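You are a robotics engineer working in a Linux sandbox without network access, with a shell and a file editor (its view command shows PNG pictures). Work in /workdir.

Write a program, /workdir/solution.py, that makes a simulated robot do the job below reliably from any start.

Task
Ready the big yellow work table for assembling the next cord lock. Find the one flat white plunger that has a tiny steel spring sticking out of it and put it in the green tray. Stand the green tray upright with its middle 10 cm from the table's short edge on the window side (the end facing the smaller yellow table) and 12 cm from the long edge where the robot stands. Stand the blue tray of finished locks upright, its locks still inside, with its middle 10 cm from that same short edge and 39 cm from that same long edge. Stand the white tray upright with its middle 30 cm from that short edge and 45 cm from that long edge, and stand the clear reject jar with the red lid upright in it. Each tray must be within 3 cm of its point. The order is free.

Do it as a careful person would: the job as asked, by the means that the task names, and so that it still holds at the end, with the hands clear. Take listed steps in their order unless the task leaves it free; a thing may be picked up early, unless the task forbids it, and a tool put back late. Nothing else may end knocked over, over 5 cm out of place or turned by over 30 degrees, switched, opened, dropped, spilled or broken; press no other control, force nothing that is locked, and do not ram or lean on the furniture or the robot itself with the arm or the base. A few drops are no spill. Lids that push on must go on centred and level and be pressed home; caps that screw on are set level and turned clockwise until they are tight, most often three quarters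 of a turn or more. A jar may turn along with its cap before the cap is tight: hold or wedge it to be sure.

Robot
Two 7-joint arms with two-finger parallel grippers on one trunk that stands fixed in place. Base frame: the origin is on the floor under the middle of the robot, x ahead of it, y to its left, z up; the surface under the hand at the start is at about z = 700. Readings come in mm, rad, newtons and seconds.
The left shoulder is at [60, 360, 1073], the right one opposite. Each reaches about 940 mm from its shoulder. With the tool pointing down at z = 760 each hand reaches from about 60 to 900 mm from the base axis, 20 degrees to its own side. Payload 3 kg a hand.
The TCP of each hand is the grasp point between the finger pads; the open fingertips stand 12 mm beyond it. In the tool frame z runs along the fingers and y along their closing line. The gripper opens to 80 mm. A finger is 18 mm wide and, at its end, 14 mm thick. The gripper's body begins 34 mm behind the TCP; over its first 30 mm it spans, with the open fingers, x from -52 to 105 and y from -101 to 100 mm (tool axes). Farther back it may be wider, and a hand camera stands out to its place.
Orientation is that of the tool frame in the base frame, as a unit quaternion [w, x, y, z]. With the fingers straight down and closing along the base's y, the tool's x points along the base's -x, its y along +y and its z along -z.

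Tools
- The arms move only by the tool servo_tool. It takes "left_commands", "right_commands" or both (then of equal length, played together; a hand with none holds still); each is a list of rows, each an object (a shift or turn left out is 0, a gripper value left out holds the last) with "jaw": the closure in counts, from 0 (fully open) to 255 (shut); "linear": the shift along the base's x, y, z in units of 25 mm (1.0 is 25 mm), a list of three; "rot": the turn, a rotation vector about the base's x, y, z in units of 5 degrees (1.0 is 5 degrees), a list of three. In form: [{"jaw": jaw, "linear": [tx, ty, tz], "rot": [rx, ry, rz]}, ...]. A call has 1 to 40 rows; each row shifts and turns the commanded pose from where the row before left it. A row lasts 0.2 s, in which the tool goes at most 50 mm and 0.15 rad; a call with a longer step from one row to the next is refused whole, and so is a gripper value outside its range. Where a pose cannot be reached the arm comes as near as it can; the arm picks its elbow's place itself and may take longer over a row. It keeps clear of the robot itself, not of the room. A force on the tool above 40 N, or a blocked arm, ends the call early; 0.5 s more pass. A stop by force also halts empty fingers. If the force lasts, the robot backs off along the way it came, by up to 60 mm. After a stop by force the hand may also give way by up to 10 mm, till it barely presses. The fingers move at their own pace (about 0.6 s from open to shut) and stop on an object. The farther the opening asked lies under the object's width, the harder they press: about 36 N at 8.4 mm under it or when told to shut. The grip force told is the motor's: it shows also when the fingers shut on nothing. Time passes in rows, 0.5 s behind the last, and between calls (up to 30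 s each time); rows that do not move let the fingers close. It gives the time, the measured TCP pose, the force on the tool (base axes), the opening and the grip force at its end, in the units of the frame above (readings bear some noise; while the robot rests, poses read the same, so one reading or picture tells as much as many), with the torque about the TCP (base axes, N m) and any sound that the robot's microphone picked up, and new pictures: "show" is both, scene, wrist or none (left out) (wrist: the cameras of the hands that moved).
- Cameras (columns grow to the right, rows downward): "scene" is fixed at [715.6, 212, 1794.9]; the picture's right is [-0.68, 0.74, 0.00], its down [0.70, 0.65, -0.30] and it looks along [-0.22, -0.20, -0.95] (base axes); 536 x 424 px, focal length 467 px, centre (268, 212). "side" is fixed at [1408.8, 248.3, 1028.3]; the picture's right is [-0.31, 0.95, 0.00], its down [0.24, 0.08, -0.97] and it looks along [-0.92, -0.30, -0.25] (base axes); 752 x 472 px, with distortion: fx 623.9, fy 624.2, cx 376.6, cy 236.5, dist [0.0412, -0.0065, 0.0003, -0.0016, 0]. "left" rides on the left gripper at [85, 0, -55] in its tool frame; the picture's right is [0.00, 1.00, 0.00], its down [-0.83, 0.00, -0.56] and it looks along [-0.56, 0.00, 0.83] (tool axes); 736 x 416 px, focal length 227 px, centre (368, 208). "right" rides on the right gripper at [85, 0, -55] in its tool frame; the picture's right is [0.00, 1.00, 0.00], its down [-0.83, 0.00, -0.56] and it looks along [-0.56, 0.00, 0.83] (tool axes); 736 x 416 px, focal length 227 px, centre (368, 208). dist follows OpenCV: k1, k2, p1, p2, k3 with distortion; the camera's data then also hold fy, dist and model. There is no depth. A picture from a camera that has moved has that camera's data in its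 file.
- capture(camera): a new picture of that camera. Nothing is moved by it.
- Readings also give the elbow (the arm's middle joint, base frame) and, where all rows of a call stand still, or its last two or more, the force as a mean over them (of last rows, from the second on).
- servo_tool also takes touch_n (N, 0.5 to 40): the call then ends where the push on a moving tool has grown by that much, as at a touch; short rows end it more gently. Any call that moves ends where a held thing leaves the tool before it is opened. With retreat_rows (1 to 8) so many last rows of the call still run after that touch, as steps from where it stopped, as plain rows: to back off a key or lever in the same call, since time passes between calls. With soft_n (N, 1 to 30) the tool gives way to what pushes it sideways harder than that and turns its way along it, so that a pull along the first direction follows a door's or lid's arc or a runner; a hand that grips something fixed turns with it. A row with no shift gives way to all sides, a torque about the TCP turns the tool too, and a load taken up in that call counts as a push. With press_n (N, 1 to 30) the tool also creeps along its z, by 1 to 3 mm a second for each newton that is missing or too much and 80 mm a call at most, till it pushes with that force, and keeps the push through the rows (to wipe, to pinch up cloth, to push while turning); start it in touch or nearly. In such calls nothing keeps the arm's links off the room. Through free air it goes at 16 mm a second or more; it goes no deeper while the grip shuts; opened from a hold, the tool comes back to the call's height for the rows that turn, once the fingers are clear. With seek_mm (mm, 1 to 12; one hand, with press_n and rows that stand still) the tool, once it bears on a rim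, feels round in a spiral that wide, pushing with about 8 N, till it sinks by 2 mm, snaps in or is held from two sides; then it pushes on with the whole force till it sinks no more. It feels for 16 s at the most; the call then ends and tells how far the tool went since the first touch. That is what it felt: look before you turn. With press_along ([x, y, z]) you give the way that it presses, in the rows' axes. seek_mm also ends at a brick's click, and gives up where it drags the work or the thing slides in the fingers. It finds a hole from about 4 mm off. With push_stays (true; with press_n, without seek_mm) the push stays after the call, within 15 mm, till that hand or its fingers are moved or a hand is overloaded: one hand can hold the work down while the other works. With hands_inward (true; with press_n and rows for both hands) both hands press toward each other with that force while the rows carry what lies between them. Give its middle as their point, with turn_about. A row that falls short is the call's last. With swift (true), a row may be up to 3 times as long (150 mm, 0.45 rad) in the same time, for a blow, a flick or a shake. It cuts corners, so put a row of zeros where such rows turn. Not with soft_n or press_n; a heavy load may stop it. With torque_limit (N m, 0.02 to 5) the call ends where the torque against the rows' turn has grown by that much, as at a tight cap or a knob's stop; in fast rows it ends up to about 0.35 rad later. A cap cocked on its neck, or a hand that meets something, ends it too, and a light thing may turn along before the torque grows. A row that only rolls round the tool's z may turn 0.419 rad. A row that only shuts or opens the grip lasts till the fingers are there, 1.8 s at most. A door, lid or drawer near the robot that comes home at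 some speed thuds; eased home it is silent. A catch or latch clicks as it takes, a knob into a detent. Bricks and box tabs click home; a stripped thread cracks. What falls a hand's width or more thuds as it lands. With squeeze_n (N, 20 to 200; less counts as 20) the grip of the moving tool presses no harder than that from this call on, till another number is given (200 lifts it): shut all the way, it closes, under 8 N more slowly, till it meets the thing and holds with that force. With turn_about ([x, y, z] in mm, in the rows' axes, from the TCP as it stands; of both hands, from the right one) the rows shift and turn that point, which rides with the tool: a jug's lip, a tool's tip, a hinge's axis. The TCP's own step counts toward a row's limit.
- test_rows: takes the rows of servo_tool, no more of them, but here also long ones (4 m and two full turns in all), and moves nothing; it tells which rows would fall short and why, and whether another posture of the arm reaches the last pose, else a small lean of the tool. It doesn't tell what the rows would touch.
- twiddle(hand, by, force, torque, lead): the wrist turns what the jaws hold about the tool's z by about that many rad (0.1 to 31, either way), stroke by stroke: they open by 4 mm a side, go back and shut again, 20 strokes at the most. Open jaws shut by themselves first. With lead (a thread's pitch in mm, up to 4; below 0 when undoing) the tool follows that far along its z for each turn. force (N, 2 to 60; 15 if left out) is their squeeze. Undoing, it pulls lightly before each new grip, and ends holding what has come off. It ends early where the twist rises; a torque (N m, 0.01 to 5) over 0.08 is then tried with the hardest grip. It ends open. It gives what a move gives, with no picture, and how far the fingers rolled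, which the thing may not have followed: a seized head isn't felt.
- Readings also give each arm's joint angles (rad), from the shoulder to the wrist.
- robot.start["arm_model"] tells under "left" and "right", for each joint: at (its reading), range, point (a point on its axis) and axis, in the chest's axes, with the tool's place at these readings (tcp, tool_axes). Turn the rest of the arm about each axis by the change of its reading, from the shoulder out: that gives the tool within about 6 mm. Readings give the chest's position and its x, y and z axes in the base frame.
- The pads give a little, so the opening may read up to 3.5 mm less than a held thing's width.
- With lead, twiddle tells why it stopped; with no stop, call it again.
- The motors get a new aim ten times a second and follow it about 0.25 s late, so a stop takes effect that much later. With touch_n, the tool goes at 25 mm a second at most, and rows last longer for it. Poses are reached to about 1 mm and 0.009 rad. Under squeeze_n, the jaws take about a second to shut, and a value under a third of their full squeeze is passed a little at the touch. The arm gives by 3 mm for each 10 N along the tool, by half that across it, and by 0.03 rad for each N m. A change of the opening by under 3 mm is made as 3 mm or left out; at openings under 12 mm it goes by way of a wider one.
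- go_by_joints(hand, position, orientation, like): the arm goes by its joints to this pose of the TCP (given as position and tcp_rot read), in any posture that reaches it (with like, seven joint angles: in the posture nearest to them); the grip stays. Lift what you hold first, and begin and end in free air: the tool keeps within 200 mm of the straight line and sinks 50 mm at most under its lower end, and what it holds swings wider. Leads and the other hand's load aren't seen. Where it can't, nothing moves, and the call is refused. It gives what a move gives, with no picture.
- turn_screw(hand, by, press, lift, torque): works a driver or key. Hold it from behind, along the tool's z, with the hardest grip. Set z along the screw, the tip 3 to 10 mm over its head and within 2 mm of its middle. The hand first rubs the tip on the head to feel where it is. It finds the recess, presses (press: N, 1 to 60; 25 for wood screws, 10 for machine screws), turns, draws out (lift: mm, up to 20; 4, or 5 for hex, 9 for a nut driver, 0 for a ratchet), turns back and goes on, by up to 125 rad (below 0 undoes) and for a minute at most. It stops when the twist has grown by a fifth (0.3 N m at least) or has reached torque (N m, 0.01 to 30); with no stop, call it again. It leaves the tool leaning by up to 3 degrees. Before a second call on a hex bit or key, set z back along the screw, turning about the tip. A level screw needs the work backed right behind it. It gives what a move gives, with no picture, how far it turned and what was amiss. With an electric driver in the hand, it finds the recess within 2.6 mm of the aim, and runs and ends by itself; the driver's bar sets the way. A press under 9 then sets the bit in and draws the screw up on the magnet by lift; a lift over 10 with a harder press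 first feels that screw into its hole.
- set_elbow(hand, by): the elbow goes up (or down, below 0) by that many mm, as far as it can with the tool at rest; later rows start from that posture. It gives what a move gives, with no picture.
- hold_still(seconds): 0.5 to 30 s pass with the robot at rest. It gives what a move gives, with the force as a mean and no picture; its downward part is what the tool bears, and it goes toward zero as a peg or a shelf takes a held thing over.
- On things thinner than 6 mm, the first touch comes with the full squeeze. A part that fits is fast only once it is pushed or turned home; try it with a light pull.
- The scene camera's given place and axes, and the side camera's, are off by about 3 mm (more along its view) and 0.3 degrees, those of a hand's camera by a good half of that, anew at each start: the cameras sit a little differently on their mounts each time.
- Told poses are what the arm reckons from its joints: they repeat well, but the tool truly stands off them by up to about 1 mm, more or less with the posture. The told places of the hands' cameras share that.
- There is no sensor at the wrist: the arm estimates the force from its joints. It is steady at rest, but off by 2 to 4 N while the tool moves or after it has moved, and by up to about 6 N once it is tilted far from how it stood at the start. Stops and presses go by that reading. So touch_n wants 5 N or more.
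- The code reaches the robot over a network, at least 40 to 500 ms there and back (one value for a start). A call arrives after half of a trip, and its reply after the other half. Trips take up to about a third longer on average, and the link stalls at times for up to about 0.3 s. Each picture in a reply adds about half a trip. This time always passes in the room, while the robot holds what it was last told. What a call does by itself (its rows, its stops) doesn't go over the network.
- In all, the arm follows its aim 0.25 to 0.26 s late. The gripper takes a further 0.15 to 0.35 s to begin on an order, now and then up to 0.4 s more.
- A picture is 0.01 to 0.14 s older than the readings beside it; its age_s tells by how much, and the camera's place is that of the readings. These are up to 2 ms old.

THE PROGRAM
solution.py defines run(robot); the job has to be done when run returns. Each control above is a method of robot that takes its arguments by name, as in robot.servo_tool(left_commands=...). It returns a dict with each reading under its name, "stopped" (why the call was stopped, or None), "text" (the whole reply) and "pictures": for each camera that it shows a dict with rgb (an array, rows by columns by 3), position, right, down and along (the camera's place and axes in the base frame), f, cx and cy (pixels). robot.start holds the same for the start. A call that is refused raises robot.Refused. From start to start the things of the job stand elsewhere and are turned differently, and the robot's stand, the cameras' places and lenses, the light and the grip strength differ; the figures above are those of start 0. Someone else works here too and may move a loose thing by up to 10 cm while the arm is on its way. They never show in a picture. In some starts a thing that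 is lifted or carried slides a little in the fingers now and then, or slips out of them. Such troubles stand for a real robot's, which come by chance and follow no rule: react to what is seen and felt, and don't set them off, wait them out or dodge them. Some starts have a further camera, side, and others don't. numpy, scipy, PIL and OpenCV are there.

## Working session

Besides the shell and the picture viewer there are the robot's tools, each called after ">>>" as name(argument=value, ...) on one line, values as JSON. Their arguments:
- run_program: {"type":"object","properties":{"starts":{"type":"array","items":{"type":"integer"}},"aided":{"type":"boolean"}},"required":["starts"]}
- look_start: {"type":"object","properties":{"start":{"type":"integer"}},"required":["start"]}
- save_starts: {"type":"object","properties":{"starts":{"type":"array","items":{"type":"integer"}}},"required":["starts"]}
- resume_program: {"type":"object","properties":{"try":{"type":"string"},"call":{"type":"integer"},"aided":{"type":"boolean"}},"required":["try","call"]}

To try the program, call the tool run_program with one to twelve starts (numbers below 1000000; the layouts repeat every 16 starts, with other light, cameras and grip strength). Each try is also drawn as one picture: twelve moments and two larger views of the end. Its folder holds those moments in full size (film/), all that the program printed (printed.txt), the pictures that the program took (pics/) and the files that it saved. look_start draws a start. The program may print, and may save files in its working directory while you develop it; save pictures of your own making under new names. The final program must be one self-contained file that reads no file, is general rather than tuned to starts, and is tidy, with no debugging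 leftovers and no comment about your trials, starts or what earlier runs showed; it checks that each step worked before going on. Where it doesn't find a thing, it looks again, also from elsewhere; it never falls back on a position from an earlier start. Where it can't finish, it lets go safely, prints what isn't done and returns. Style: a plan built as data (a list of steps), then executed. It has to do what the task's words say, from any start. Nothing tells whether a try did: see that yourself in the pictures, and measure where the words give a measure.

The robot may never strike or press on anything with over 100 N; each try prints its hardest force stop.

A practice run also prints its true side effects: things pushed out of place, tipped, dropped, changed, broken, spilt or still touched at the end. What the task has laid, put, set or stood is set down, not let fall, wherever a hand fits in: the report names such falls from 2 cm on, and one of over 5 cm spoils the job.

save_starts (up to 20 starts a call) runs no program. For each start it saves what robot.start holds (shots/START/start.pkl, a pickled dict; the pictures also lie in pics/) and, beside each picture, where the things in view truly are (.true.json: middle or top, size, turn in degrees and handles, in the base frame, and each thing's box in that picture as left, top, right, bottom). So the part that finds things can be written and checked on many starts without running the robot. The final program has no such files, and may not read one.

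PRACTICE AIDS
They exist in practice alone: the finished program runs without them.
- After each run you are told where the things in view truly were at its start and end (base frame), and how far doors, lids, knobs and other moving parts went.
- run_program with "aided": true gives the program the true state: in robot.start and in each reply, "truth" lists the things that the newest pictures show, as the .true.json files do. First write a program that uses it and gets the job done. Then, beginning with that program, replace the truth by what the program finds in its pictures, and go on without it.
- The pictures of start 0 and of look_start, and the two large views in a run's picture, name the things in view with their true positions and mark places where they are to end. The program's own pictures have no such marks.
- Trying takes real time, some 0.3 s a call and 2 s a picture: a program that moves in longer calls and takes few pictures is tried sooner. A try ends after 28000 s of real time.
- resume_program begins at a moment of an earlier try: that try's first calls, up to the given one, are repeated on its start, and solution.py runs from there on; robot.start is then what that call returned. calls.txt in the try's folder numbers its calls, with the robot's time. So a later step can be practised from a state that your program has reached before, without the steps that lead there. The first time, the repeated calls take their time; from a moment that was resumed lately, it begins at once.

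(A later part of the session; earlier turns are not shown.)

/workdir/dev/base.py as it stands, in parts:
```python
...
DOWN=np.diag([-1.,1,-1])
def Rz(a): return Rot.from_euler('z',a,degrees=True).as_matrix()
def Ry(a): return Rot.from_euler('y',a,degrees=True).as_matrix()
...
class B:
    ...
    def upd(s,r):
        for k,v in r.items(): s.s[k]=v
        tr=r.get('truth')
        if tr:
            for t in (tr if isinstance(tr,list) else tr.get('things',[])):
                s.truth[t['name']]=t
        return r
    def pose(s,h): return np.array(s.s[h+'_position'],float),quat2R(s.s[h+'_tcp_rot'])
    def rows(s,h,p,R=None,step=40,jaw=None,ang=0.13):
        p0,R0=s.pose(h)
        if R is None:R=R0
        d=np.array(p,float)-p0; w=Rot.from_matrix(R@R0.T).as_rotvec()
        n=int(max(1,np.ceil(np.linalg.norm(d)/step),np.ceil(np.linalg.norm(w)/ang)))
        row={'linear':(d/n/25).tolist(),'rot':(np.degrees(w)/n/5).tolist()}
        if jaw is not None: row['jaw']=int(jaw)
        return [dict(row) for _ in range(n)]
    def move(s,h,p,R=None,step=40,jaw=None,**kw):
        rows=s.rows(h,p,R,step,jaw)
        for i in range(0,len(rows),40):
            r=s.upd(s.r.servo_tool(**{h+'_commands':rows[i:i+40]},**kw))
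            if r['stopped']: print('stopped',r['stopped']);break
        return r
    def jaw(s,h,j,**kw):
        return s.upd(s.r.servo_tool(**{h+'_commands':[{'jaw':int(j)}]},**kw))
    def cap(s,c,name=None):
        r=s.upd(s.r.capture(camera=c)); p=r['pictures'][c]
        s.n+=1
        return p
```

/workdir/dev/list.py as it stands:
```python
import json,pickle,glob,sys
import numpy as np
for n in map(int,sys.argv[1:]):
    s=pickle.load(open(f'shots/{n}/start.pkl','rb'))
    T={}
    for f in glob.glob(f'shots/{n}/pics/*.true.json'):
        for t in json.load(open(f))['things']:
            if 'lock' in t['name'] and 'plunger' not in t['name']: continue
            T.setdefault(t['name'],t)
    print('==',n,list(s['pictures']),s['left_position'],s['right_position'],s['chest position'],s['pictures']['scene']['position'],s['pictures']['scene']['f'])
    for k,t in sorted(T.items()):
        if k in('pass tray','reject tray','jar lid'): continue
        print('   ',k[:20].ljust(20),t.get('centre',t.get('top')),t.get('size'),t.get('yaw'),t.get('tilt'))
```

View /workdir/dev/v.png

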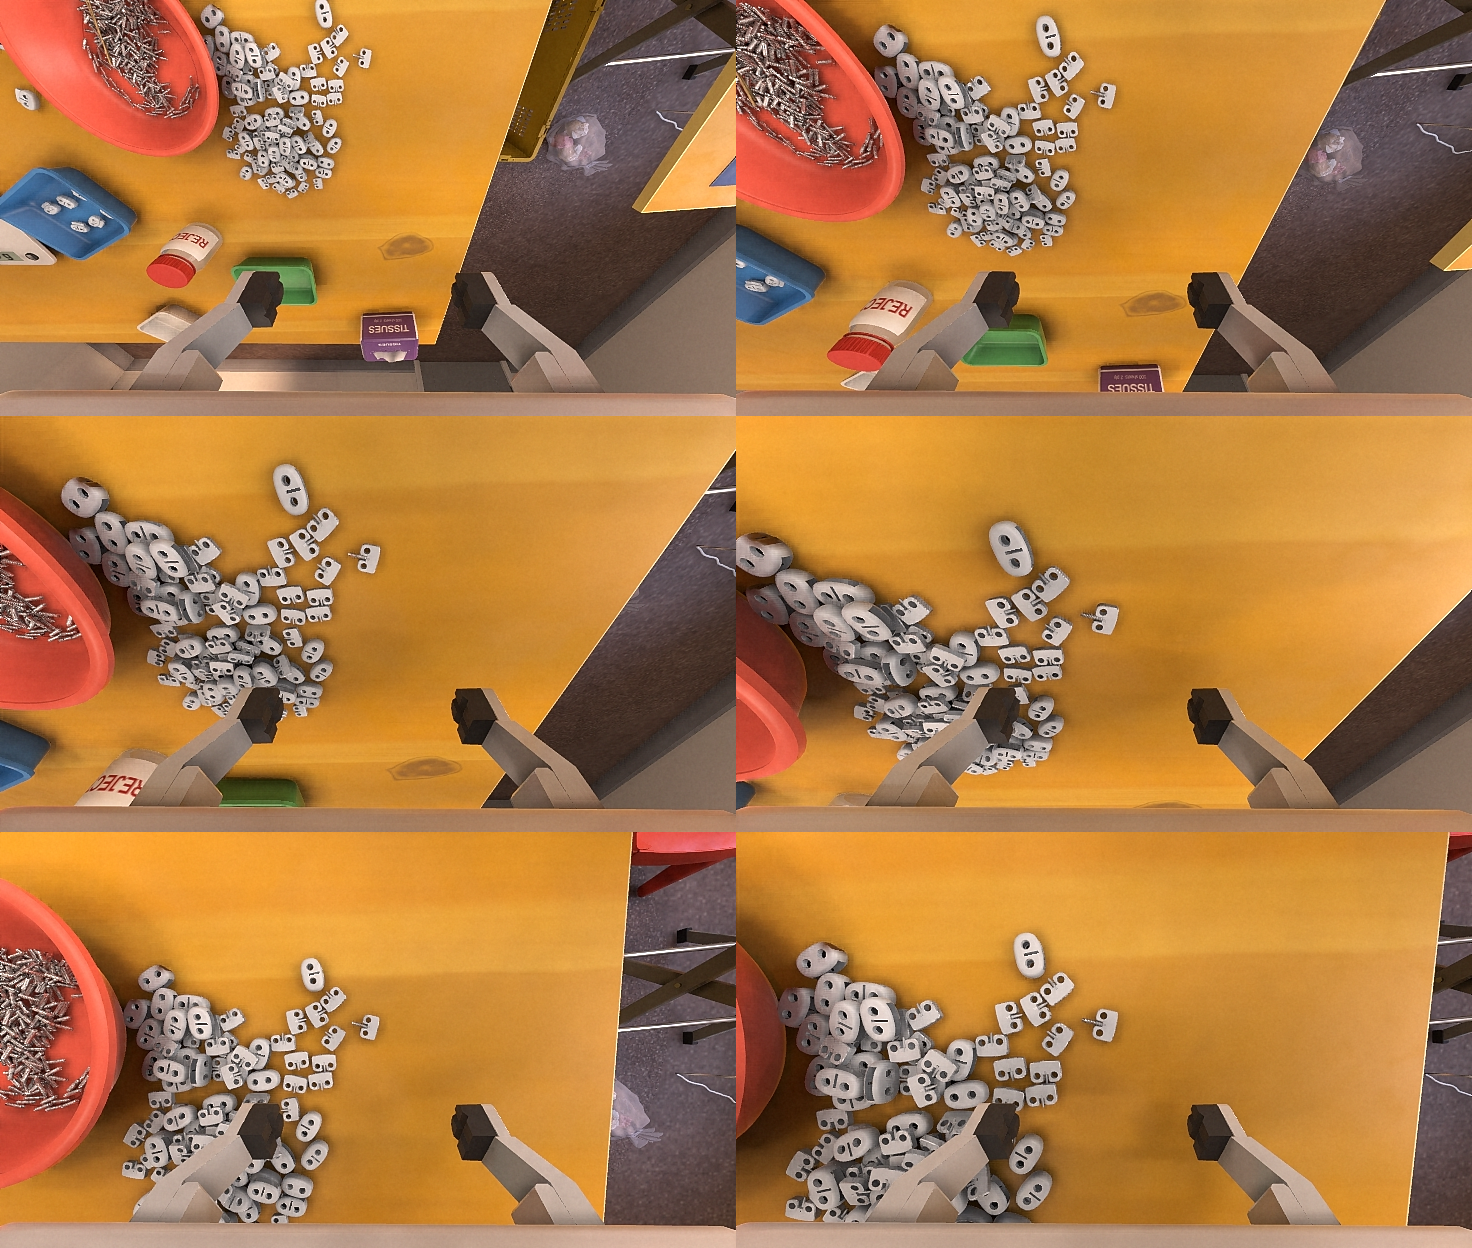

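View /workdir/dev/v2.png

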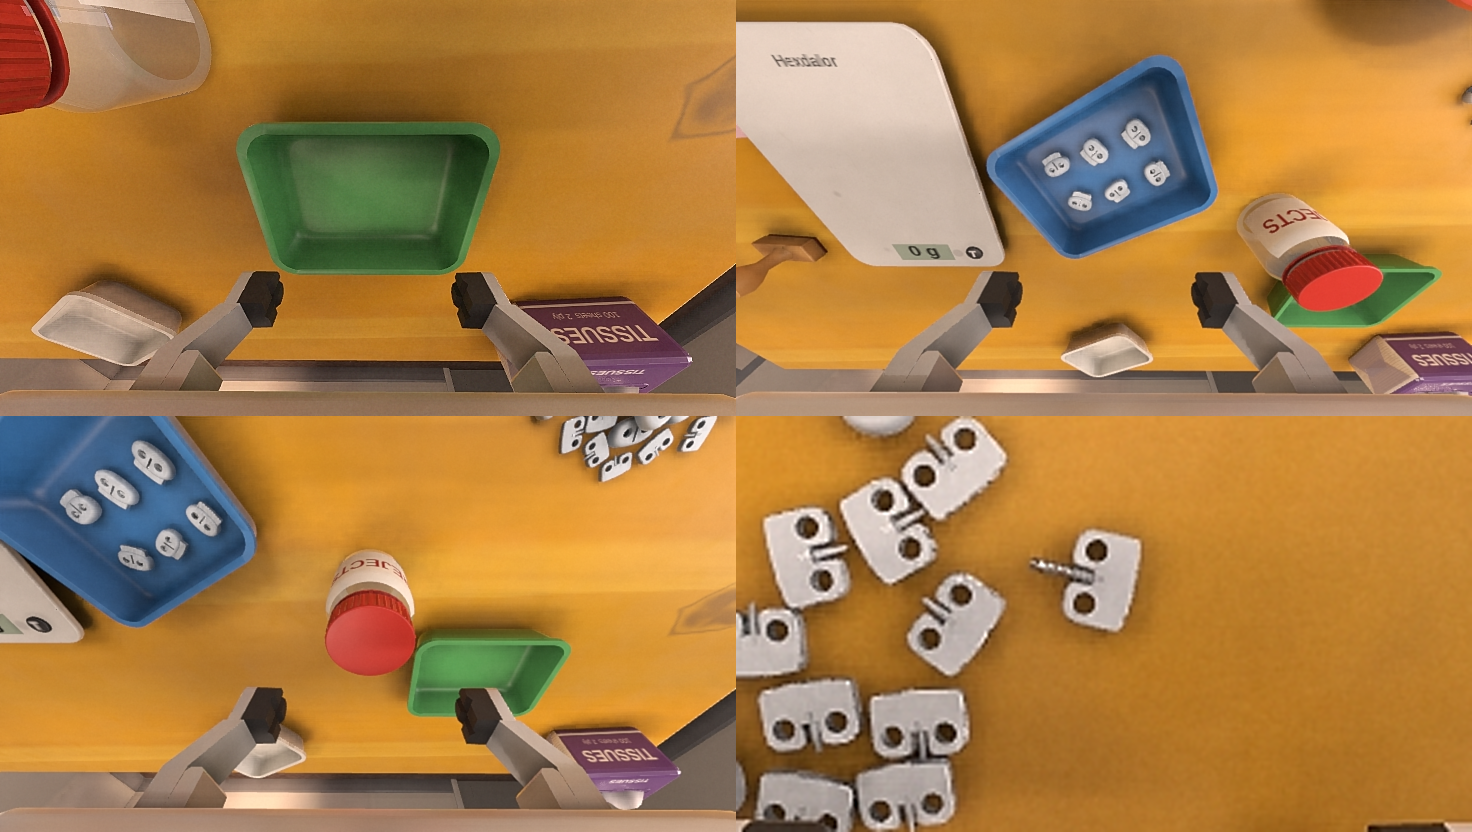

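```bash
cd /workdir; cat > dev/e2.py <<'E'
def run(robot):
    b=B(robot)
    def T(n): 
        t=b.truth[n]; return (t['centre'],t['yaw'],t['tilt'],t['foot_top_z'])
    def st(h,tag): print(tag,b.s['time'],b.s[h+'_position'],b.s[h+'_contact_force'],b.s[h+'_moment'],b.s[h+'_width'],b.s[h+'_finger_force'],b.s['stopped'])
    def tray(h,name,depth,side,long_wall=True):
        t=b.truth[name]; c=np.array(t['centre']); a=np.radians(t['yaw'])
        u=np.array([np.cos(a),np.sin(a),0]); v=np.array([-u[1],u[0],0])
        n,half=(v,t['size'][1]/2) if long_wall else (u,t['size'][0]/2)
        if n@side<0:n=-n
        p=c+n*(half-4); p[2]=t['foot_top_z'][1]-depth
        yaw=(np.degrees(np.arctan2(n[1],n[0]))-90+90)%180-90
        R=Rz(yaw)@DOWN
        b.move(h,[p[0],p[1],860],R,jaw=165)
        b.move(h,p+[0,0,30],R)
        b.move(h,p,R,touch_n=8); st(h,name+' down')
        b.jaw(h,255); st(h,'shut'); b.cap(h); print(T(name))
        b.move(h,p+[0,0,30],R,step=10); st(h,'up'); b.cap(h); b.cap('side'); print(T(name))
        b.move(h,p+[0,60,30],R,step=20); b.move(h,p+[0,0,30],Rz(40)@R,step=20);b.move(h,p+[0,0,30],R,step=20); b.cap(h); print(T(name)); st(h,'moved')
        b.move(h,p+[0,0,-10],R,touch_n=6,step=3); st(h,'set'); b.cap(h); print(T(name))
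        b.jaw(h,165); b.move(h,[p[0],p[1],860],R); b.cap(h); print(T(name))
    h='left'
    tray(h,'green parts tray',5,[-1,0,0])
    tray(h,'green parts tray',12,[0,1,0],False)
    name='cord lock plunger with a spring on it'
    t=b.truth[name]; c=np.array(t['centre'])
    yaw=(t['yaw']-90+90)%180-90; R=Rz(yaw)@DOWN
    b.move(h,[c[0],c[1],860],R,jaw=165); b.move(h,[c[0],c[1],730],R); b.cap(h)
    b.move(h,[c[0],c[1],700],R,touch_n=6,step=2); st(h,'touch')
    p=b.pose(h)[0]; b.move(h,p+[0,0,2],R); st(h,'back'); b.cap(h)
    b.jaw(h,255); st(h,'shut'); b.cap(h); print(T(name))
    b.move(h,p+[0,0,30],R,step=10); st(h,'up'); b.cap(h); print(T(name))
    b.move(h,p+[0,0,2],R,step=10); b.jaw(h,165); b.move(h,p+[0,0,150],R); b.move(h,[450,350,950],DOWN)
    h='right'
    tray(h,'blue parts tray',5,[-1,0,0])
    name='reject jar'
    c=np.array(b.truth[name]['centre'])
    b.move(h,[c[0],c[1],860],DOWN,jaw=0); b.cap(h)
    b.move(h,[c[0],c[1],763],DOWN,touch_n=8); st(h,'jar'); b.cap(h)
    b.jaw(h,255); st(h,'shut'); b.cap(h); print(T(name))
    b.move(h,[c[0],c[1],800],DOWN); st(h,'up'); b.cap(h); b.cap('side'); print(T(name))
    b.move(h,[c[0],c[1],750],DOWN,touch_n=6,step=3); st(h,'set'); b.jaw(h,0);b.move(h,[c[0],c[1],900],DOWN); b.cap(h); print(T(name))
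E
cat dev/base.py dev/e2.py > solution.py
```

```text
(no output)
```

>>> run_program(starts=[0], aided=true)

```text
start 0: the program ran to its end; ended at 101 s after 78 calls; force stops 0; side effects: none; picture: runs/004_start0/film.png
truly, at the start (base frame, mm): cord lock plunger with a spring on it middle [230.0, 166.0, 702.0], turned -65.0 degrees; pass tray top [672.0, 267.0, 704.0], turned -90.0 degrees; green parts tray middle [672.0, 267.0, 717.0], turned -90.0 degrees; assembly spot top [310.0, 200.0, 700.0], turned -90.0 degrees; blue parts tray middle [588.0, -210.0, 717.0], turned -170.0 degrees; yellow work table top [650.0, -20.0, 700.0], turned -90.0 degrees; white parts tray middle [884.0, -105.0, 715.0], turned -127.0 degrees; reject jar middle [745.0, -270.0, 744.0], turned 73.0 degrees; reject tray top [884.0, -105.0, 704.0], turned -127.0 degrees; jar lid middle [745.0, -270.0, 784.0], turned 73.0 degrees; finished cord lock middle [585.0, -190.0, 708.0], turned 117.0 degrees; cord lock button middle [579.0, -193.0, 708.0], slid to -0.0 (shut 0.0, open 3.0); cord lock button middle [617.0, -189.0, 708.0], slid to -0.0 (shut 0.0, open 3.0); finished cord lock middle [623.0, -186.0, 708.0], turned 116.0 degrees; finished cord lock middle [548.0, -194.0, 708.0], turned 12.0 degrees; cord lock button middle [547.0, -187.0, 708.0], slid to -0.0 (shut 0.0, open 3.0)
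truly, at the end (base frame, mm): cord lock plunger with a spring on it middle [230.0, 166.0, 702.0], turned -65.0 degrees; pass tray top [671.0, 270.0, 704.0], turned -90.0 degrees; green parts tray middle [671.0, 270.0, 717.0], turned -90.0 degrees; assembly spot top [310.0, 200.0, 700.0], turned -90.0 degrees; blue parts tray middle [588.0, -209.0, 717.0], turned -170.0 degrees; yellow work table top [650.0, -20.0, 700.0], turned -90.0 degrees; white parts tray middle [884.0, -105.0, 715.0], turned -127.0 degrees; reject jar middle [745.0, -270.0, 744.0], turned 73.0 degrees; reject tray top [884.0, -105.0, 704.0], turned -127.0 degrees; jar lid middle [745.0, -270.0, 784.0], turned 73.0 degrees; cord lock button middle [634.0, -226.0, 708.0], slid to -0.0 (shut 0.0, open 3.0); finished cord lock middle [628.0, -228.0, 708.0], turned -71.0 degrees; kitchen scale tare button middle [666.0, -405.0, 719.0], slid to -0.0 (shut 0.0, open 2.0); finished cord lock middle [624.0, -182.0, 708.0], turned 118.0 degrees; finished cord lock middle [591.0, -232.0, 708.0], turned -154.0 degrees; finished cord lock middle [586.0, -187.0, 708.0], turned 119.0 degrees
truly, parts that move: cord lock button slides from 0 (shut) to 3 (open) mm: -0 at the start, -0 to -0 on the way, -0 at the end; kitchen scale tare button slides from 0 (shut) to 2 (open) mm: -0 at the start, -0 to -0 on the way, -0 at the end
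e now lies on the row's line, as far along as the tool got
touch 52.4 [230.0, 166.2, 712.2] [1.5, -0.8, 2.9] [0.13, 0.16, 0.06] 27.9 0.0 stopped in row 11 (left hand): the force on the tool changed by as much as was asked; the commanded pose now lies on the row's line, as far along as the tool got
back 53.3 [229.9, 166.4, 714.2] [0.3, -0.2, 1.0] [0.05, -0.02, 0.01] 27.9 0.1 None
shut 54.9 [229.9, 166.4, 714.1] [0.4, -0.2, 1.0] [0.03, -0.02, 0.0] 16.7 35.7 None
([230.0, 166.0, 702.0], -65.0, 0, [700.0, 704.0])
up 56.4 [230.2, 166.2, 742.5] [0.6, -0.5, -0.1] [0.17, 0.13, -0.12] 16.7 35.8 None
([230.0, 166.0, 730.0], -65.0, 1, [728.0, 732.0])
blue parts tray down 68.4 [577.9, -155.0, 729.2] [0.2, -1.7, 0.6] [0.38, -0.02, 0.23] 28.2 0.1 None
shut 69.7 [578.8, -155.6, 731.7] [-1.7, -1.3, 4.5] [-0.45, -0.24, 0.01] 4.0 35.5 None
([588.0, -212.0, 718.0], -170.0, 1, [700.0, 737.0])
up 71.3 [577.2, -155.1, 758.0] [-1.3, -0.6, -0.4] [0.11, -0.03, 0.03] 2.2 35.8 None
([587.0, -208.0, 736.0], -170.0, 10, [708.0, 764.0])
([588.0, -209.0, 738.0], -169.0, 10, [711.0, 766.0])
moved 77.1 [577.9, -155.4, 760.0] [-1.2, -0.5, -0.6] [0.14, -0.21, 0.08] 2.2 35.5 None
stopped stopped in row 10 (right hand): the force on the tool changed by as much as was asked; the commanded pose now lies on the row's line, as far along as the tool got
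set 80.1 [578.8, -153.9, 742.1] [-0.2, -1.1, 3.7] [-0.25, -0.1, 0.02] 2.5 36.1 stopped in row 10 (right hand): the force on the tool changed by as much as was asked; the commanded pose now lies on the row's line, as far along as the tool got
([589.0, -209.0, 723.0], -170.0, 6, [699.0, 747.0])
([588.0, -209.0, 717.0], -170.0, 0, [700.0, 735.0])
jar 90.2 [745.5, -270.1, 764.0] [-1.2, -0.3, 0.2] [0.14, -0.11, 0.17] 80.0 0.1 None
shut 92.2 [745.0, -269.7, 764.1] [-0.6, -0.3, -0.7] [0.04, -0.16, 0.06] 61.4 36.2 None
([745.0, -270.0, 744.0], 73.0, 0, [700.0, 788.0])
up 93.5 [745.1, -269.9, 800.9] [0.1, -0.7, -0.7] [0.07, 0.07, 0.0] 61.4 36.2 None
([745.0, -269.0, 780.0], 73.0, 1, [736.0, 825.0])
stopped stopped in row 14 (right hand): the force on the tool changed by as much as was asked; the commanded pose now lies on the row's line, as far along as the tool got
set 97.7 [746.1, -270.0, 764.3] [-0.5, -0.1, -0.4] [-0.04, -0.11, -0.07] 61.1 35.3 stopped in row 14 (right hand): the force on the tool changed by as much as was asked; the commanded pose now lies on the row's line, as far along as the tool got
([745.0, -270.0, 744.0], 73.0, 0, [700.0, 788.0])
```

```bash
cd /workdir/runs/004_start0; cut -c1-150 printed.txt | head -28; ls pics/*.png | tr '\n' ' '; cat > /workdir/dev/mont.py <<'E'
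import cv2,numpy as np,sys
def mont(fs,cols,scale=1.0,out='/workdir/dev/v.png'):
    a=[]
    for f in fs:
        im=cv2.imread(f) if isinstance(f,str) else f
        c=np.zeros((416,736,3),np.uint8); s=min(416/im.shape[0],736/im.shape[1]); im=cv2.resize(im,None,fx=s,fy=s,interpolation=cv2.INTER_AREA if s<1 else cv2.INTER_CUBIC)
        c[:im.shape[0],:im.shape[1]]=im[:416,:736]
        if isinstance(f,str): cv2.putText(c,f.split('/')[-1],(5,20),0,0.7,(255,255,255),2)
        a.append(cv2.resize(c,None,fx=scale,fy=scale,interpolation=cv2.INTER_AREA))
    while len(a)%cols:a.append(a[0]*0)
    cv2.imwrite(out,np.vstack([np.hstack(a[i:i+cols]) for i in range(0,len(a),cols)]))
if __name__=='__main__': mont(sys.argv[3:],int(sys.argv[1]),float(sys.argv[2]))
E
```

```text
green parts tray down 6.4 [620.3, 266.9, 729.9] [1.7, -1.5, 1.9] [0.17, 0.3, 0.03] 28.5 0.0 None
shut 7.7 [621.6, 267.3, 733.1] [0.3, -0.9, 5.5] [0.42, -0.56, -0.02] 3.4 35.8 None
([673.0, 267.0, 719.0], -90.0, 2, [700.0, 738.0])
up 9.3 [619.7, 267.0, 756.9] [2.5, -1.3, -0.8] [0.32, 0.41, -0.11] 2.2 36.3 None
([669.0, 266.0, 735.0], -90.0, 10, [708.0, 762.0])
([670.0, 267.0, 738.0], -90.0, 9, [712.0, 765.0])
moved 15.2 [620.4, 267.2, 759.3] [1.2, -1.5, 0.3] [0.18, 0.21, -0.13] 2.2 35.8 None
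stopped stopped in row 9 (left hand): the force on the tool changed by as much as was asked; the commanded pose now lies on the row's line, as far alo
set 17.9 [621.5, 267.2, 743.5] [0.8, -0.9, 0.6] [0.1, -0.16, 0.01] 2.2 36.2 stopped in row 9 (left hand): the force on the tool changed by as much as 
([672.0, 267.0, 724.0], -90.0, 8, [699.0, 748.0])
([670.0, 267.0, 717.0], -90.0, 0, [700.0, 735.0])
green parts tray down 27.7 [669.7, 332.8, 722.0] [1.9, -0.4, 2.0] [0.16, 0.19, -0.06] 28.2 0.1 None
shut 29.0 [670.3, 332.4, 724.5] [0.8, 0.5, 5.1] [-0.43, 0.19, -0.14] 4.7 35.5 None
([670.0, 267.0, 719.0], -90.0, 1, [700.0, 738.0])
up 30.6 [669.6, 333.5, 750.9] [1.5, -0.2, -1.3] [0.06, 0.18, -0.15] 2.8 36.2 None
([670.0, 269.0, 735.0], -90.0, 11, [704.0, 765.0])
([671.0, 269.0, 739.0], -89.0, 10, [709.0, 768.0])
moved 36.3 [670.1, 333.2, 753.4] [2.4, -1.6, 0.0] [0.43, 0.35, -0.02] 2.8 36.0 None
stopped stopped in row 8 (left hand): the force on the tool changed by as much as was asked; the commanded pose now lies on the row's line, as far alo
set 38.8 [670.8, 333.6, 738.5] [3.1, -1.1, 1.3] [0.02, 0.39, 0.07] 2.8 36.0 stopped in row 8 (left hand): the force on the tool changed by as much as 
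([671.0, 268.0, 726.0], -90.0, 8, [699.0, 752.0])
([671.0, 270.0, 717.0], -90.0, 0, [700.0, 735.0])
stopped stopped in row 11 (left hand): the force on the tool changed by as much as was asked; the commanded pose now lies on the row's line, as far al
touch 52.4 [230.0, 166.2, 712.2] [1.5, -0.8, 2.9] [0.13, 0.16, 0.06] 27.9 0.0 stopped in row 11 (left hand): the force on the tool changed by as much 
back 53.3 [229.9, 166.4, 714.2] [0.3, -0.2, 1.0] [0.05, -0.02, 0.01] 27.9 0.1 None
shut 54.9 [229.9, 166.4, 714.1] [0.4, -0.2, 1.0] [0.03, -0.02, 0.0] 16.7 35.7 None
([230.0, 166.0, 702.0], -65.0, 0, [700.0, 704.0])
up 56.4 [230.2, 166.2, 742.5] [0.6, -0.5, -0.1] [0.17, 0.13, -0.12] 16.7 35.8 None
pics/000_left.png pics/000_right.png pics/000_scene.png pics/000_side.png pics/006_left.png pics/008_left.png pics/009_side.png pics/014_left.png pics/016_left.png pics/020_left.png pics/026_left.png pics/029_left.png pics/030_side.png pics/035_left.png pics/037_left.png pics/041_left.png pics/045_left.png pics/049_left.png pics/051_left.png pics/053_left.png pics/064_right.png pics/067_right.png pics/068_side.png pics/073_right.png pics/075_right.png pics/079_right.png pics/081_right.png pics/084_right.png pics/086_right.png pics/088_right.png pics/089_side.png pics/094_right.png 
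```

```bash
cd /workdir/runs/004_start0/pics; python3 /workdir/dev/mont.py 3 0.7 008_left.png 009_side.png 029_left.png 045_left.png 049_left.png 053_left.png 067_right.png 068_side.png 081_right.png 084_right.png 088_right.png 089_side.png
```

```text
(no output)
```

View /workdir/dev/v.png

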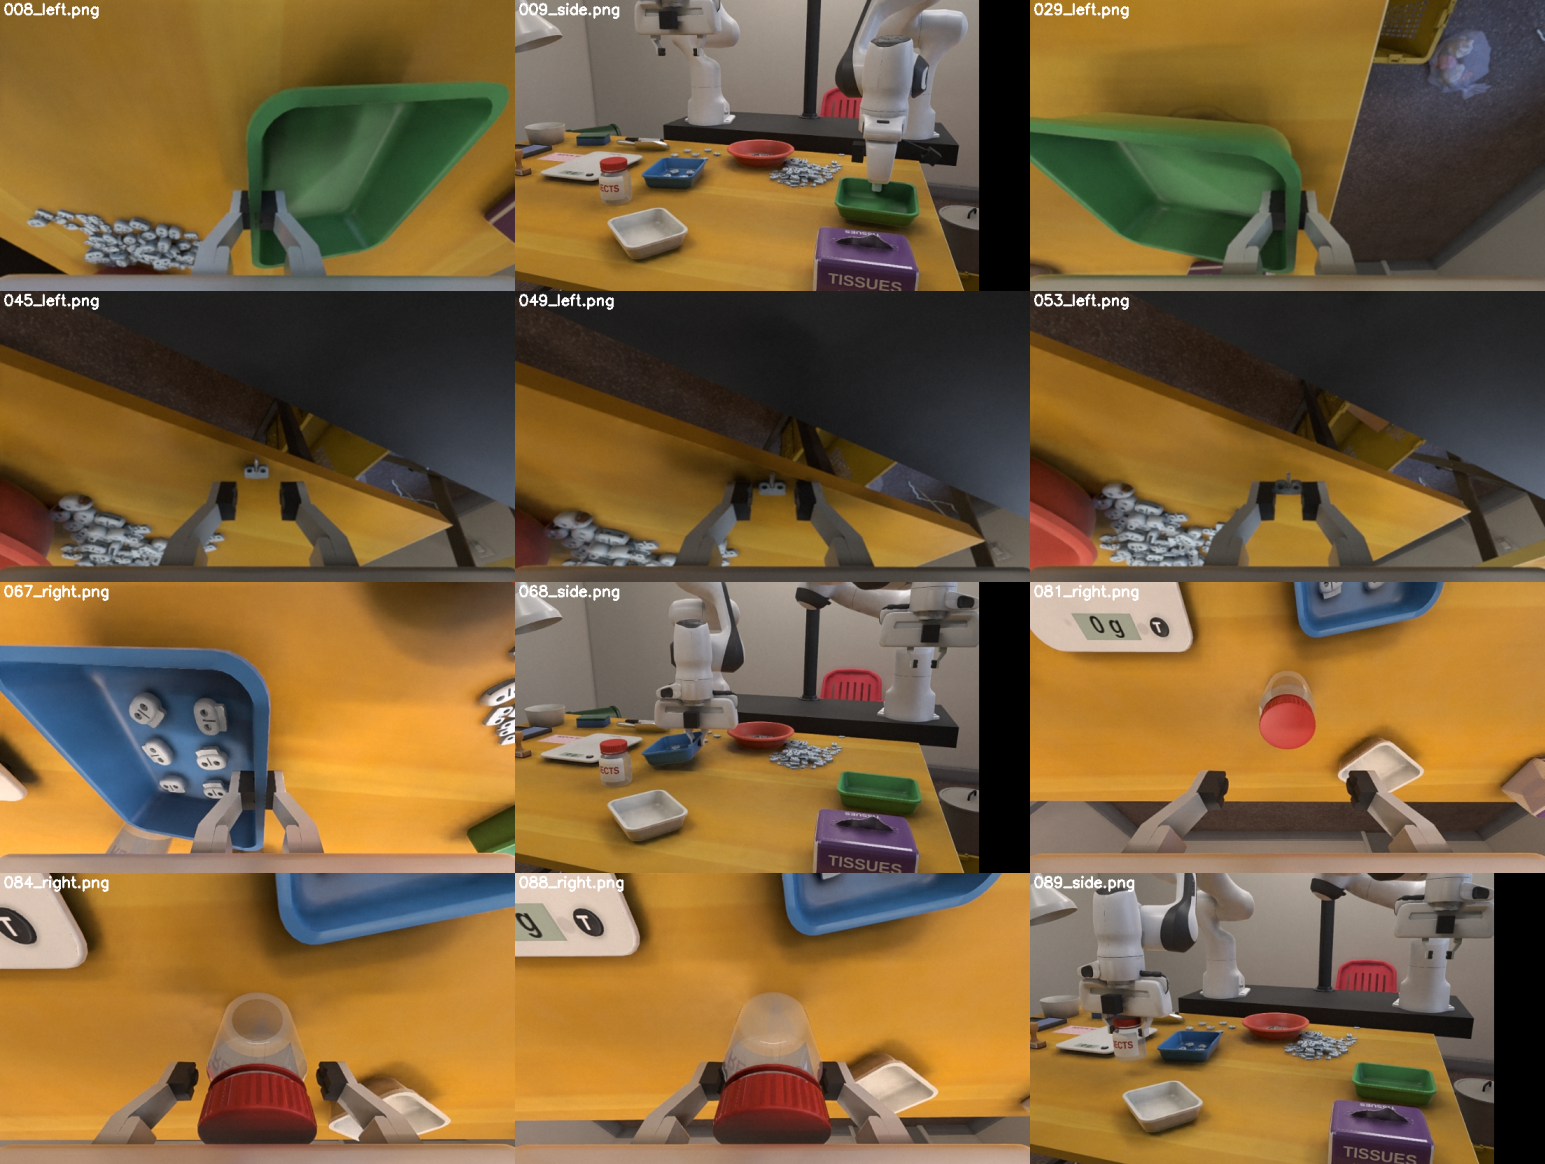

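>>> save_starts(starts=[16,24,40,22,1000,999999,5003,77777])

```text
shots/16: start.pkl, pics/000_scene.true.json, pics/000_right.true.json, pics/000_left.true.json, pics/000_side.true.json
shots/24: start.pkl, pics/000_scene.true.json, pics/000_right.true.json, pics/000_left.true.json, pics/000_side.true.json
shots/40: start.pkl, pics/000_scene.true.json, pics/000_right.true.json, pics/000_left.true.json, pics/000_side.true.json
shots/22: start.pkl, pics/000_scene.true.json, pics/000_right.true.json, pics/000_left.true.json, pics/000_side.true.json
shots/1000: start.pkl, pics/000_scene.true.json, pics/000_right.true.json, pics/000_left.true.json, pics/000_side.true.json
shots/999999: start.pkl, pics/000_scene.true.json, pics/000_right.true.json, pics/000_left.true.json, pics/000_side.true.json
shots/5003: start.pkl, pics/000_scene.true.json, pics/000_right.true.json, pics/000_left.true.json, pics/000_side.true.json
shots/77777: start.pkl, pics/000_scene.true.json, pics/000_right.true.json, pics/000_left.true.json, pics/000_side.true.json
```

```bash
cd /workdir; python3 dev/list.py 16 24 40 22 1000 999999 5003 77777 | grep -v -e assembly -e yellow -e kitchen -e tissue; python3 - <<'E'
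import pickle,numpy as np,cv2
# bowl rim by two views (side + scene) in start 8
s=pickle.load(open('shots/8/start.pkl','rb'))
im=cv2.cvtColor(s['pictures']['side']['rgb'],cv2.COLOR_RGB2BGR)
c=s['pictures']['side']
def proj(c,P):
    d=P-c['position']; return np.stack([c['cx']+c['f']*(d@c['right'])/(d@c['along']),c['cy']+c['f']*(d@c['down'])/(d@c['along'])],-1)
def back(c,uv,z):
    d=c['along']+np.outer((uv[:,0]-c['cx'])/c['f'],c['right'])+np.outer((uv[:,1]-c['cy'])/c['f'],c['down']); return c['position']+d*((z-c['position'][2])/d[:,2])[:,None]
sc=s['pictures']['scene']; rgb=sc['rgb'].astype(float)
m=((rgb[...,1]/(rgb[...,0]+1)<0.55)&(rgb[...,0]>150)).astype(np.uint8)
cs=max(cv2.findContours(m,cv2.RETR_EXTERNAL,cv2.CHAIN_APPROX_NONE)[0],key=cv2.contourArea)[:,0].astype(float)+.5
im=cv2.resize(im,None,fx=4,fy=4,interpolation=cv2.INTER_CUBIC)
for z,col in((740,(255,0,0)),(750,(0,255,0)),(760,(255,255,0))):
    P=back(sc,cs,z); print(z,P.mean(0),np.linalg.norm(P-P.mean(0),axis=1).mean())
    for u,v in proj(c,P)*4: cv2.circle(im,(int(u),int(v)),1,col,-1)
cv2.imwrite('dev/v.png',im[850:1330,1620:2450])
E
```

```text
== 16 ['scene', 'right', 'left', 'side'] [556.2, 337.0, 978.6] [607.0, -142.8, 949.6] [0.1, -0.2, 1073.1] [ 509.4  139.9 1839.6] 392.8
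    blue parts tray      [588.0, -210.0, 717.0] [150.0, 120.0, 35.0] -170.0 0
    cord lock plunger wi [230.0, 166.0, 702.0] [18.0, 14.0, 4.0] -65.0 0
    green parts tray     [672.0, 267.0, 717.0] [140.0, 110.0, 35.0] -90.0 0
    reject jar           [745.0, -270.0, 744.0] [64.0, 64.0, 88.0] 73.0 0
    white parts tray     [884.0, -105.0, 715.0] [120.0, 100.0, 30.0] -127.0 0
== 24 ['scene', 'right', 'left', 'side'] [480.9, 62.5, 975.1] [437.7, -452.0, 953.5] [0.0, 0.0, 1073.1] [ 705.9  192.5 1840.1] 445.0
    blue parts tray      [692.0, 142.0, 717.0] [150.0, 120.0, 35.0] -7.0 0
    cord lock plunger wi [939.0, -284.0, 702.0] [18.0, 14.0, 4.0] -165.0 0
    green parts tray     [561.0, -315.0, 717.0] [140.0, 110.0, 35.0] 90.0 0
    reject jar           [503.0, 173.0, 744.0] [64.0, 64.0, 88.0] 102.0 0
    white parts tray     [303.0, -202.0, 715.0] [120.0, 100.0, 30.0] 15.0 0
== 40 ['scene', 'right', 'left', 'side'] [683.2, 7.0, 982.7] [497.4, -450.5, 928.3] [-0.1, 0.1, 1073.2] [ 763.7   93.1 1855.5] 504.4
    blue parts tray      [692.0, 142.0, 717.0] [150.0, 120.0, 35.0] -7.0 0
    cord lock plunger wi [939.0, -284.0, 702.0] [18.0, 14.0, 4.0] -165.0 0
    green parts tray     [561.0, -315.0, 717.0] [140.0, 110.0, 35.0] 90.0 0
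    reject jar           [503.0, 173.0, 744.0] [64.0, 64.0, 88.0] 102.0 0
    white parts tray     [303.0, -202.0, 715.0] [120.0, 100.0, 30.0] 15.0 0
== 22 ['scene', 'right', 'left', 'side'] [550.0, 203.0, 929.5] [539.8, -308.5, 1011.2] [0.2, 0.1, 1073.0] [ 590.5 -429.9 1796.8] 506.8
    blue parts tray      [572.0, -312.0, 717.0] [150.0, 120.0, 35.0] -62.0 0
    cord lock plunger    [524.0, 74.0, 702.0] [18.0, 14.0, 4.0] 4.0 0
    cord lock plunger wi [366.0, 145.0, 702.0] [18.0, 14.0, 4.0] -13.0 0
    green parts tray     [729.0, -23.0, 717.0] [140.0, 110.0, 35.0] -90.0 0
    reject jar           [630.0, -140.0, 744.0] [64.0, 64.0, 88.0] -92.0 0
    white parts tray     [894.0, -308.0, 715.0] [120.0, 100.0, 30.0] 126.0 0
== 1000 ['scene', 'right', 'left', 'side'] [514.8, 15.3, 978.0] [463.2, -486.9, 967.3] [0.1, -0.0, 1073.2] [ 626.8  106.1 1877. ] 412.4
    blue parts tray      [692.0, 142.0, 717.0] [150.0, 120.0, 35.0] -7.0 0
    cord lock plunger wi [939.0, -284.0, 702.0] [18.0, 14.0, 4.0] -165.0 0
    green parts tray     [561.0, -315.0, 717.0] [140.0, 110.0, 35.0] 90.0 0
    reject jar           [503.0, 173.0, 744.0] [64.0, 64.0, 88.0] 102.0 0
    white parts tray     [303.0, -202.0, 715.0] [120.0, 100.0, 30.0] 15.0 0
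== 999999 ['scene', 'right', 'left', 'side'] [500.9, 241.2, 967.2] [637.9, -127.5, 964.3] [-0.1, -0.0, 1072.9] [ 714.  -102.9 1825.3] 324.3
    blue parts tray      [602.0, -286.0, 717.0] [150.0, 120.0, 35.0] 178.0 0
    cord lock plunger wi [249.0, 207.0, 702.0] [18.0, 14.0, 4.0] 47.0 0
    green parts tray     [694.0, 277.0, 717.0] [140.0, 110.0, 35.0] -90.0 0
    reject jar           [612.0, -75.0, 744.0] [64.0, 64.0, 88.0] -159.0 0
    white parts tray     [892.0, -138.0, 715.0] [120.0, 100.0, 30.0] -117.0 0
== 5003 ['scene', 'right', 'left', 'side'] [461.7, 260.7, 988.8] [518.6, -183.4, 1011.7] [-0.1, -0.1, 1073.1] [ 799.3  -49.2 1770.1] 349.6
    blue parts tray      [645.0, -114.0, 717.0] [150.0, 120.0, 35.0] 126.0 0
    cord lock plunger    [424.0, 168.0, 702.0] [18.0, 14.0, 4.0] -36.0 0
    cord lock plunger wi [303.0, 107.0, 702.0] [18.0, 14.0, 4.0] -26.0 0
    green parts tray     [680.0, 140.0, 717.0] [140.0, 110.0, 35.0] -90.0 0
    reject jar           [760.0, -272.0, 744.0] [64.0, 64.0, 88.0] 142.0 0
    white parts tray     [870.0, -138.0, 715.0] [120.0, 100.0, 30.0] 69.0 0
== 77777 ['scene', 'right', 'left', 'side'] [557.9, 260.9, 949.0] [503.6, -245.8, 949.0] [-0.1, -0.1, 1073.1] [ 673.8  -98.6 2128.5] 472.0
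    blue parts tray      [578.0, -145.0, 717.0] [150.0, 120.0, 35.0] -73.0 0
    cord lock plunger wi [247.0, 16.0, 702.0] [18.0, 14.0, 4.0] 39.0 0
    green parts tray     [655.0, 142.0, 717.0] [140.0, 110.0, 35.0] -90.0 0
    reject jar           [640.0, -323.0, 744.0] [64.0, 64.0, 88.0] -56.0 0
    white parts tray     [814.0, -103.0, 715.0] [120.0, 100.0, 30.0] 131.0 0
740 [835.45001888 -73.34957197 740.        ] 86.04246026918875
750 [834.55989126 -72.61230762 750.        ] 85.46811636511568
760 [833.66976364 -71.87504327 760.        ] 84.89377246104263
```

View /workdir/dev/v.png

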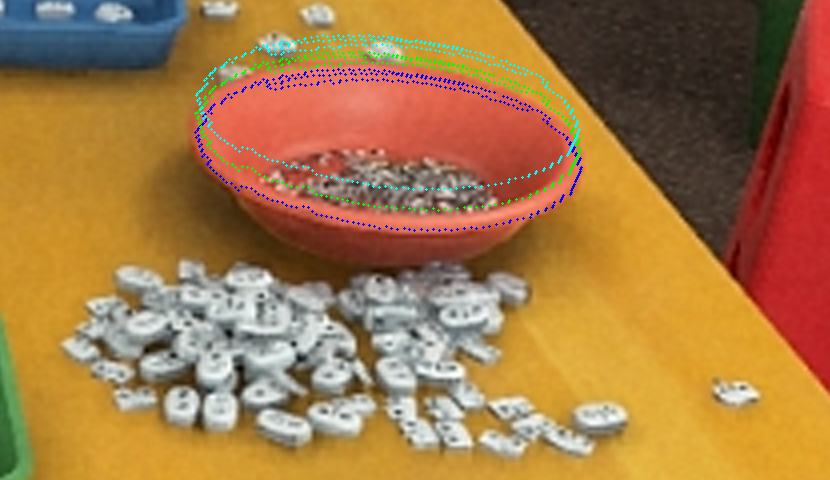

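```bash
cd /workdir; cat > dev/e3.py <<'E'
SH={'left':np.array([60,360,1073.]),'right':np.array([60,-360,1073.])}
def wristdist(h,p,R):
    j=np.array(p)-207*R[:,2]; d=j-SH[h]; ax=d@R[:,2]; rad=np.linalg.norm(d-ax*R[:,2])
    return np.hypot(rad-88,ax)
def run(robot):
    b=B(robot); D=[]
    rng=np.random.default_rng(int(robot.start['left_position'][0]*10))
    def snap(c,tag):
        p=b.cap(c); D.append(dict(tag=tag,cam=c,pic=p,read={k:v for k,v in b.s.items() if k not in('pictures','truth','arm_model')},truth=b.s.get('truth')))
    def both(pl,Rl,pr,Rr):
        a=b.rows('left',pl,Rl,jaw=0);c=b.rows('right',pr,Rr,jaw=0)
        while len(a)<len(c):a.append({})
        while len(c)<len(a):c.append({})
        b.upd(robot.servo_tool(left_commands=a,right_commands=c))
    def park(): both([330,330,1100],Rz(-15)@DOWN,[330,-330,1100],Rz(15)@DOWN)
    both([560,230,1100],DOWN,[560,-230,1100],DOWN); snap('left','far'); snap('right','far')
    park(); snap('left','park'); snap('right','park'); snap('scene','park')
    def look(h,c,height,ahead,tilt0,tag):
        az=np.degrees(np.arctan2(c[1]-SH[h][1],c[0]-SH[h][0])); u=Rz(az)[:,0]
        for back,tilt in [(0,t) for t in range(tilt0,31,5)]+[(k,30) for k in range(10,200,10)]:
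            R=Rz(az)@Ry(-tilt)@DOWN
            cam=np.array([c[0],c[1],700+height])-u*(ahead+back); p=cam-R@np.array([85,0,-55])
            if wristdist(h,p,R)<695:break
        p0=b.pose(h)[0]
        if np.linalg.norm(p0[:2]-p[:2])>100:
            b.move(h,[p0[0],p0[1],max(p0[2],900)]); b.move(h,[p[0],p[1],max(p[2],900)],R)
        b.move(h,p,R); print(tag,tilt,back,np.round(b.pose(h)[0]-p,1)); snap(h,tag)
    jobs={'left':[],'right':[]}
    for n in ('cord lock plunger with a spring on it','green parts tray','blue parts tray','white parts tray','reject jar'):
        c=np.array(b.truth[n]['centre']); jobs['left' if c[1]>0 else 'right'].append((n,c))
    for h in jobs:
        for n,c in jobs[h]:
            if 'plunger' in n:
                look(h,c+np.r_[rng.uniform(-40,40,2),0],200,40,0,'p200')
                look(h,c+np.r_[rng.uniform(-30,30,2),0],150,30,0,'p150')
                look(h,c+np.r_[rng.uniform(-5,5,2),0],120,20,0,'p120')
            else: look(h,c+np.r_[rng.uniform(-15,15,2),0],250,60,0,n.split()[0])
        p0=b.pose(h)[0]; b.move(h,[p0[0],p0[1],max(p0[2],900)]); park()
    pickle.dump(dict(D=D,truth=b.truth,start=dict(robot.start)),open('data.pkl','wb'))
E
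cat dev/base.py dev/e3.py > solution.py
```

```text
(no output)
```

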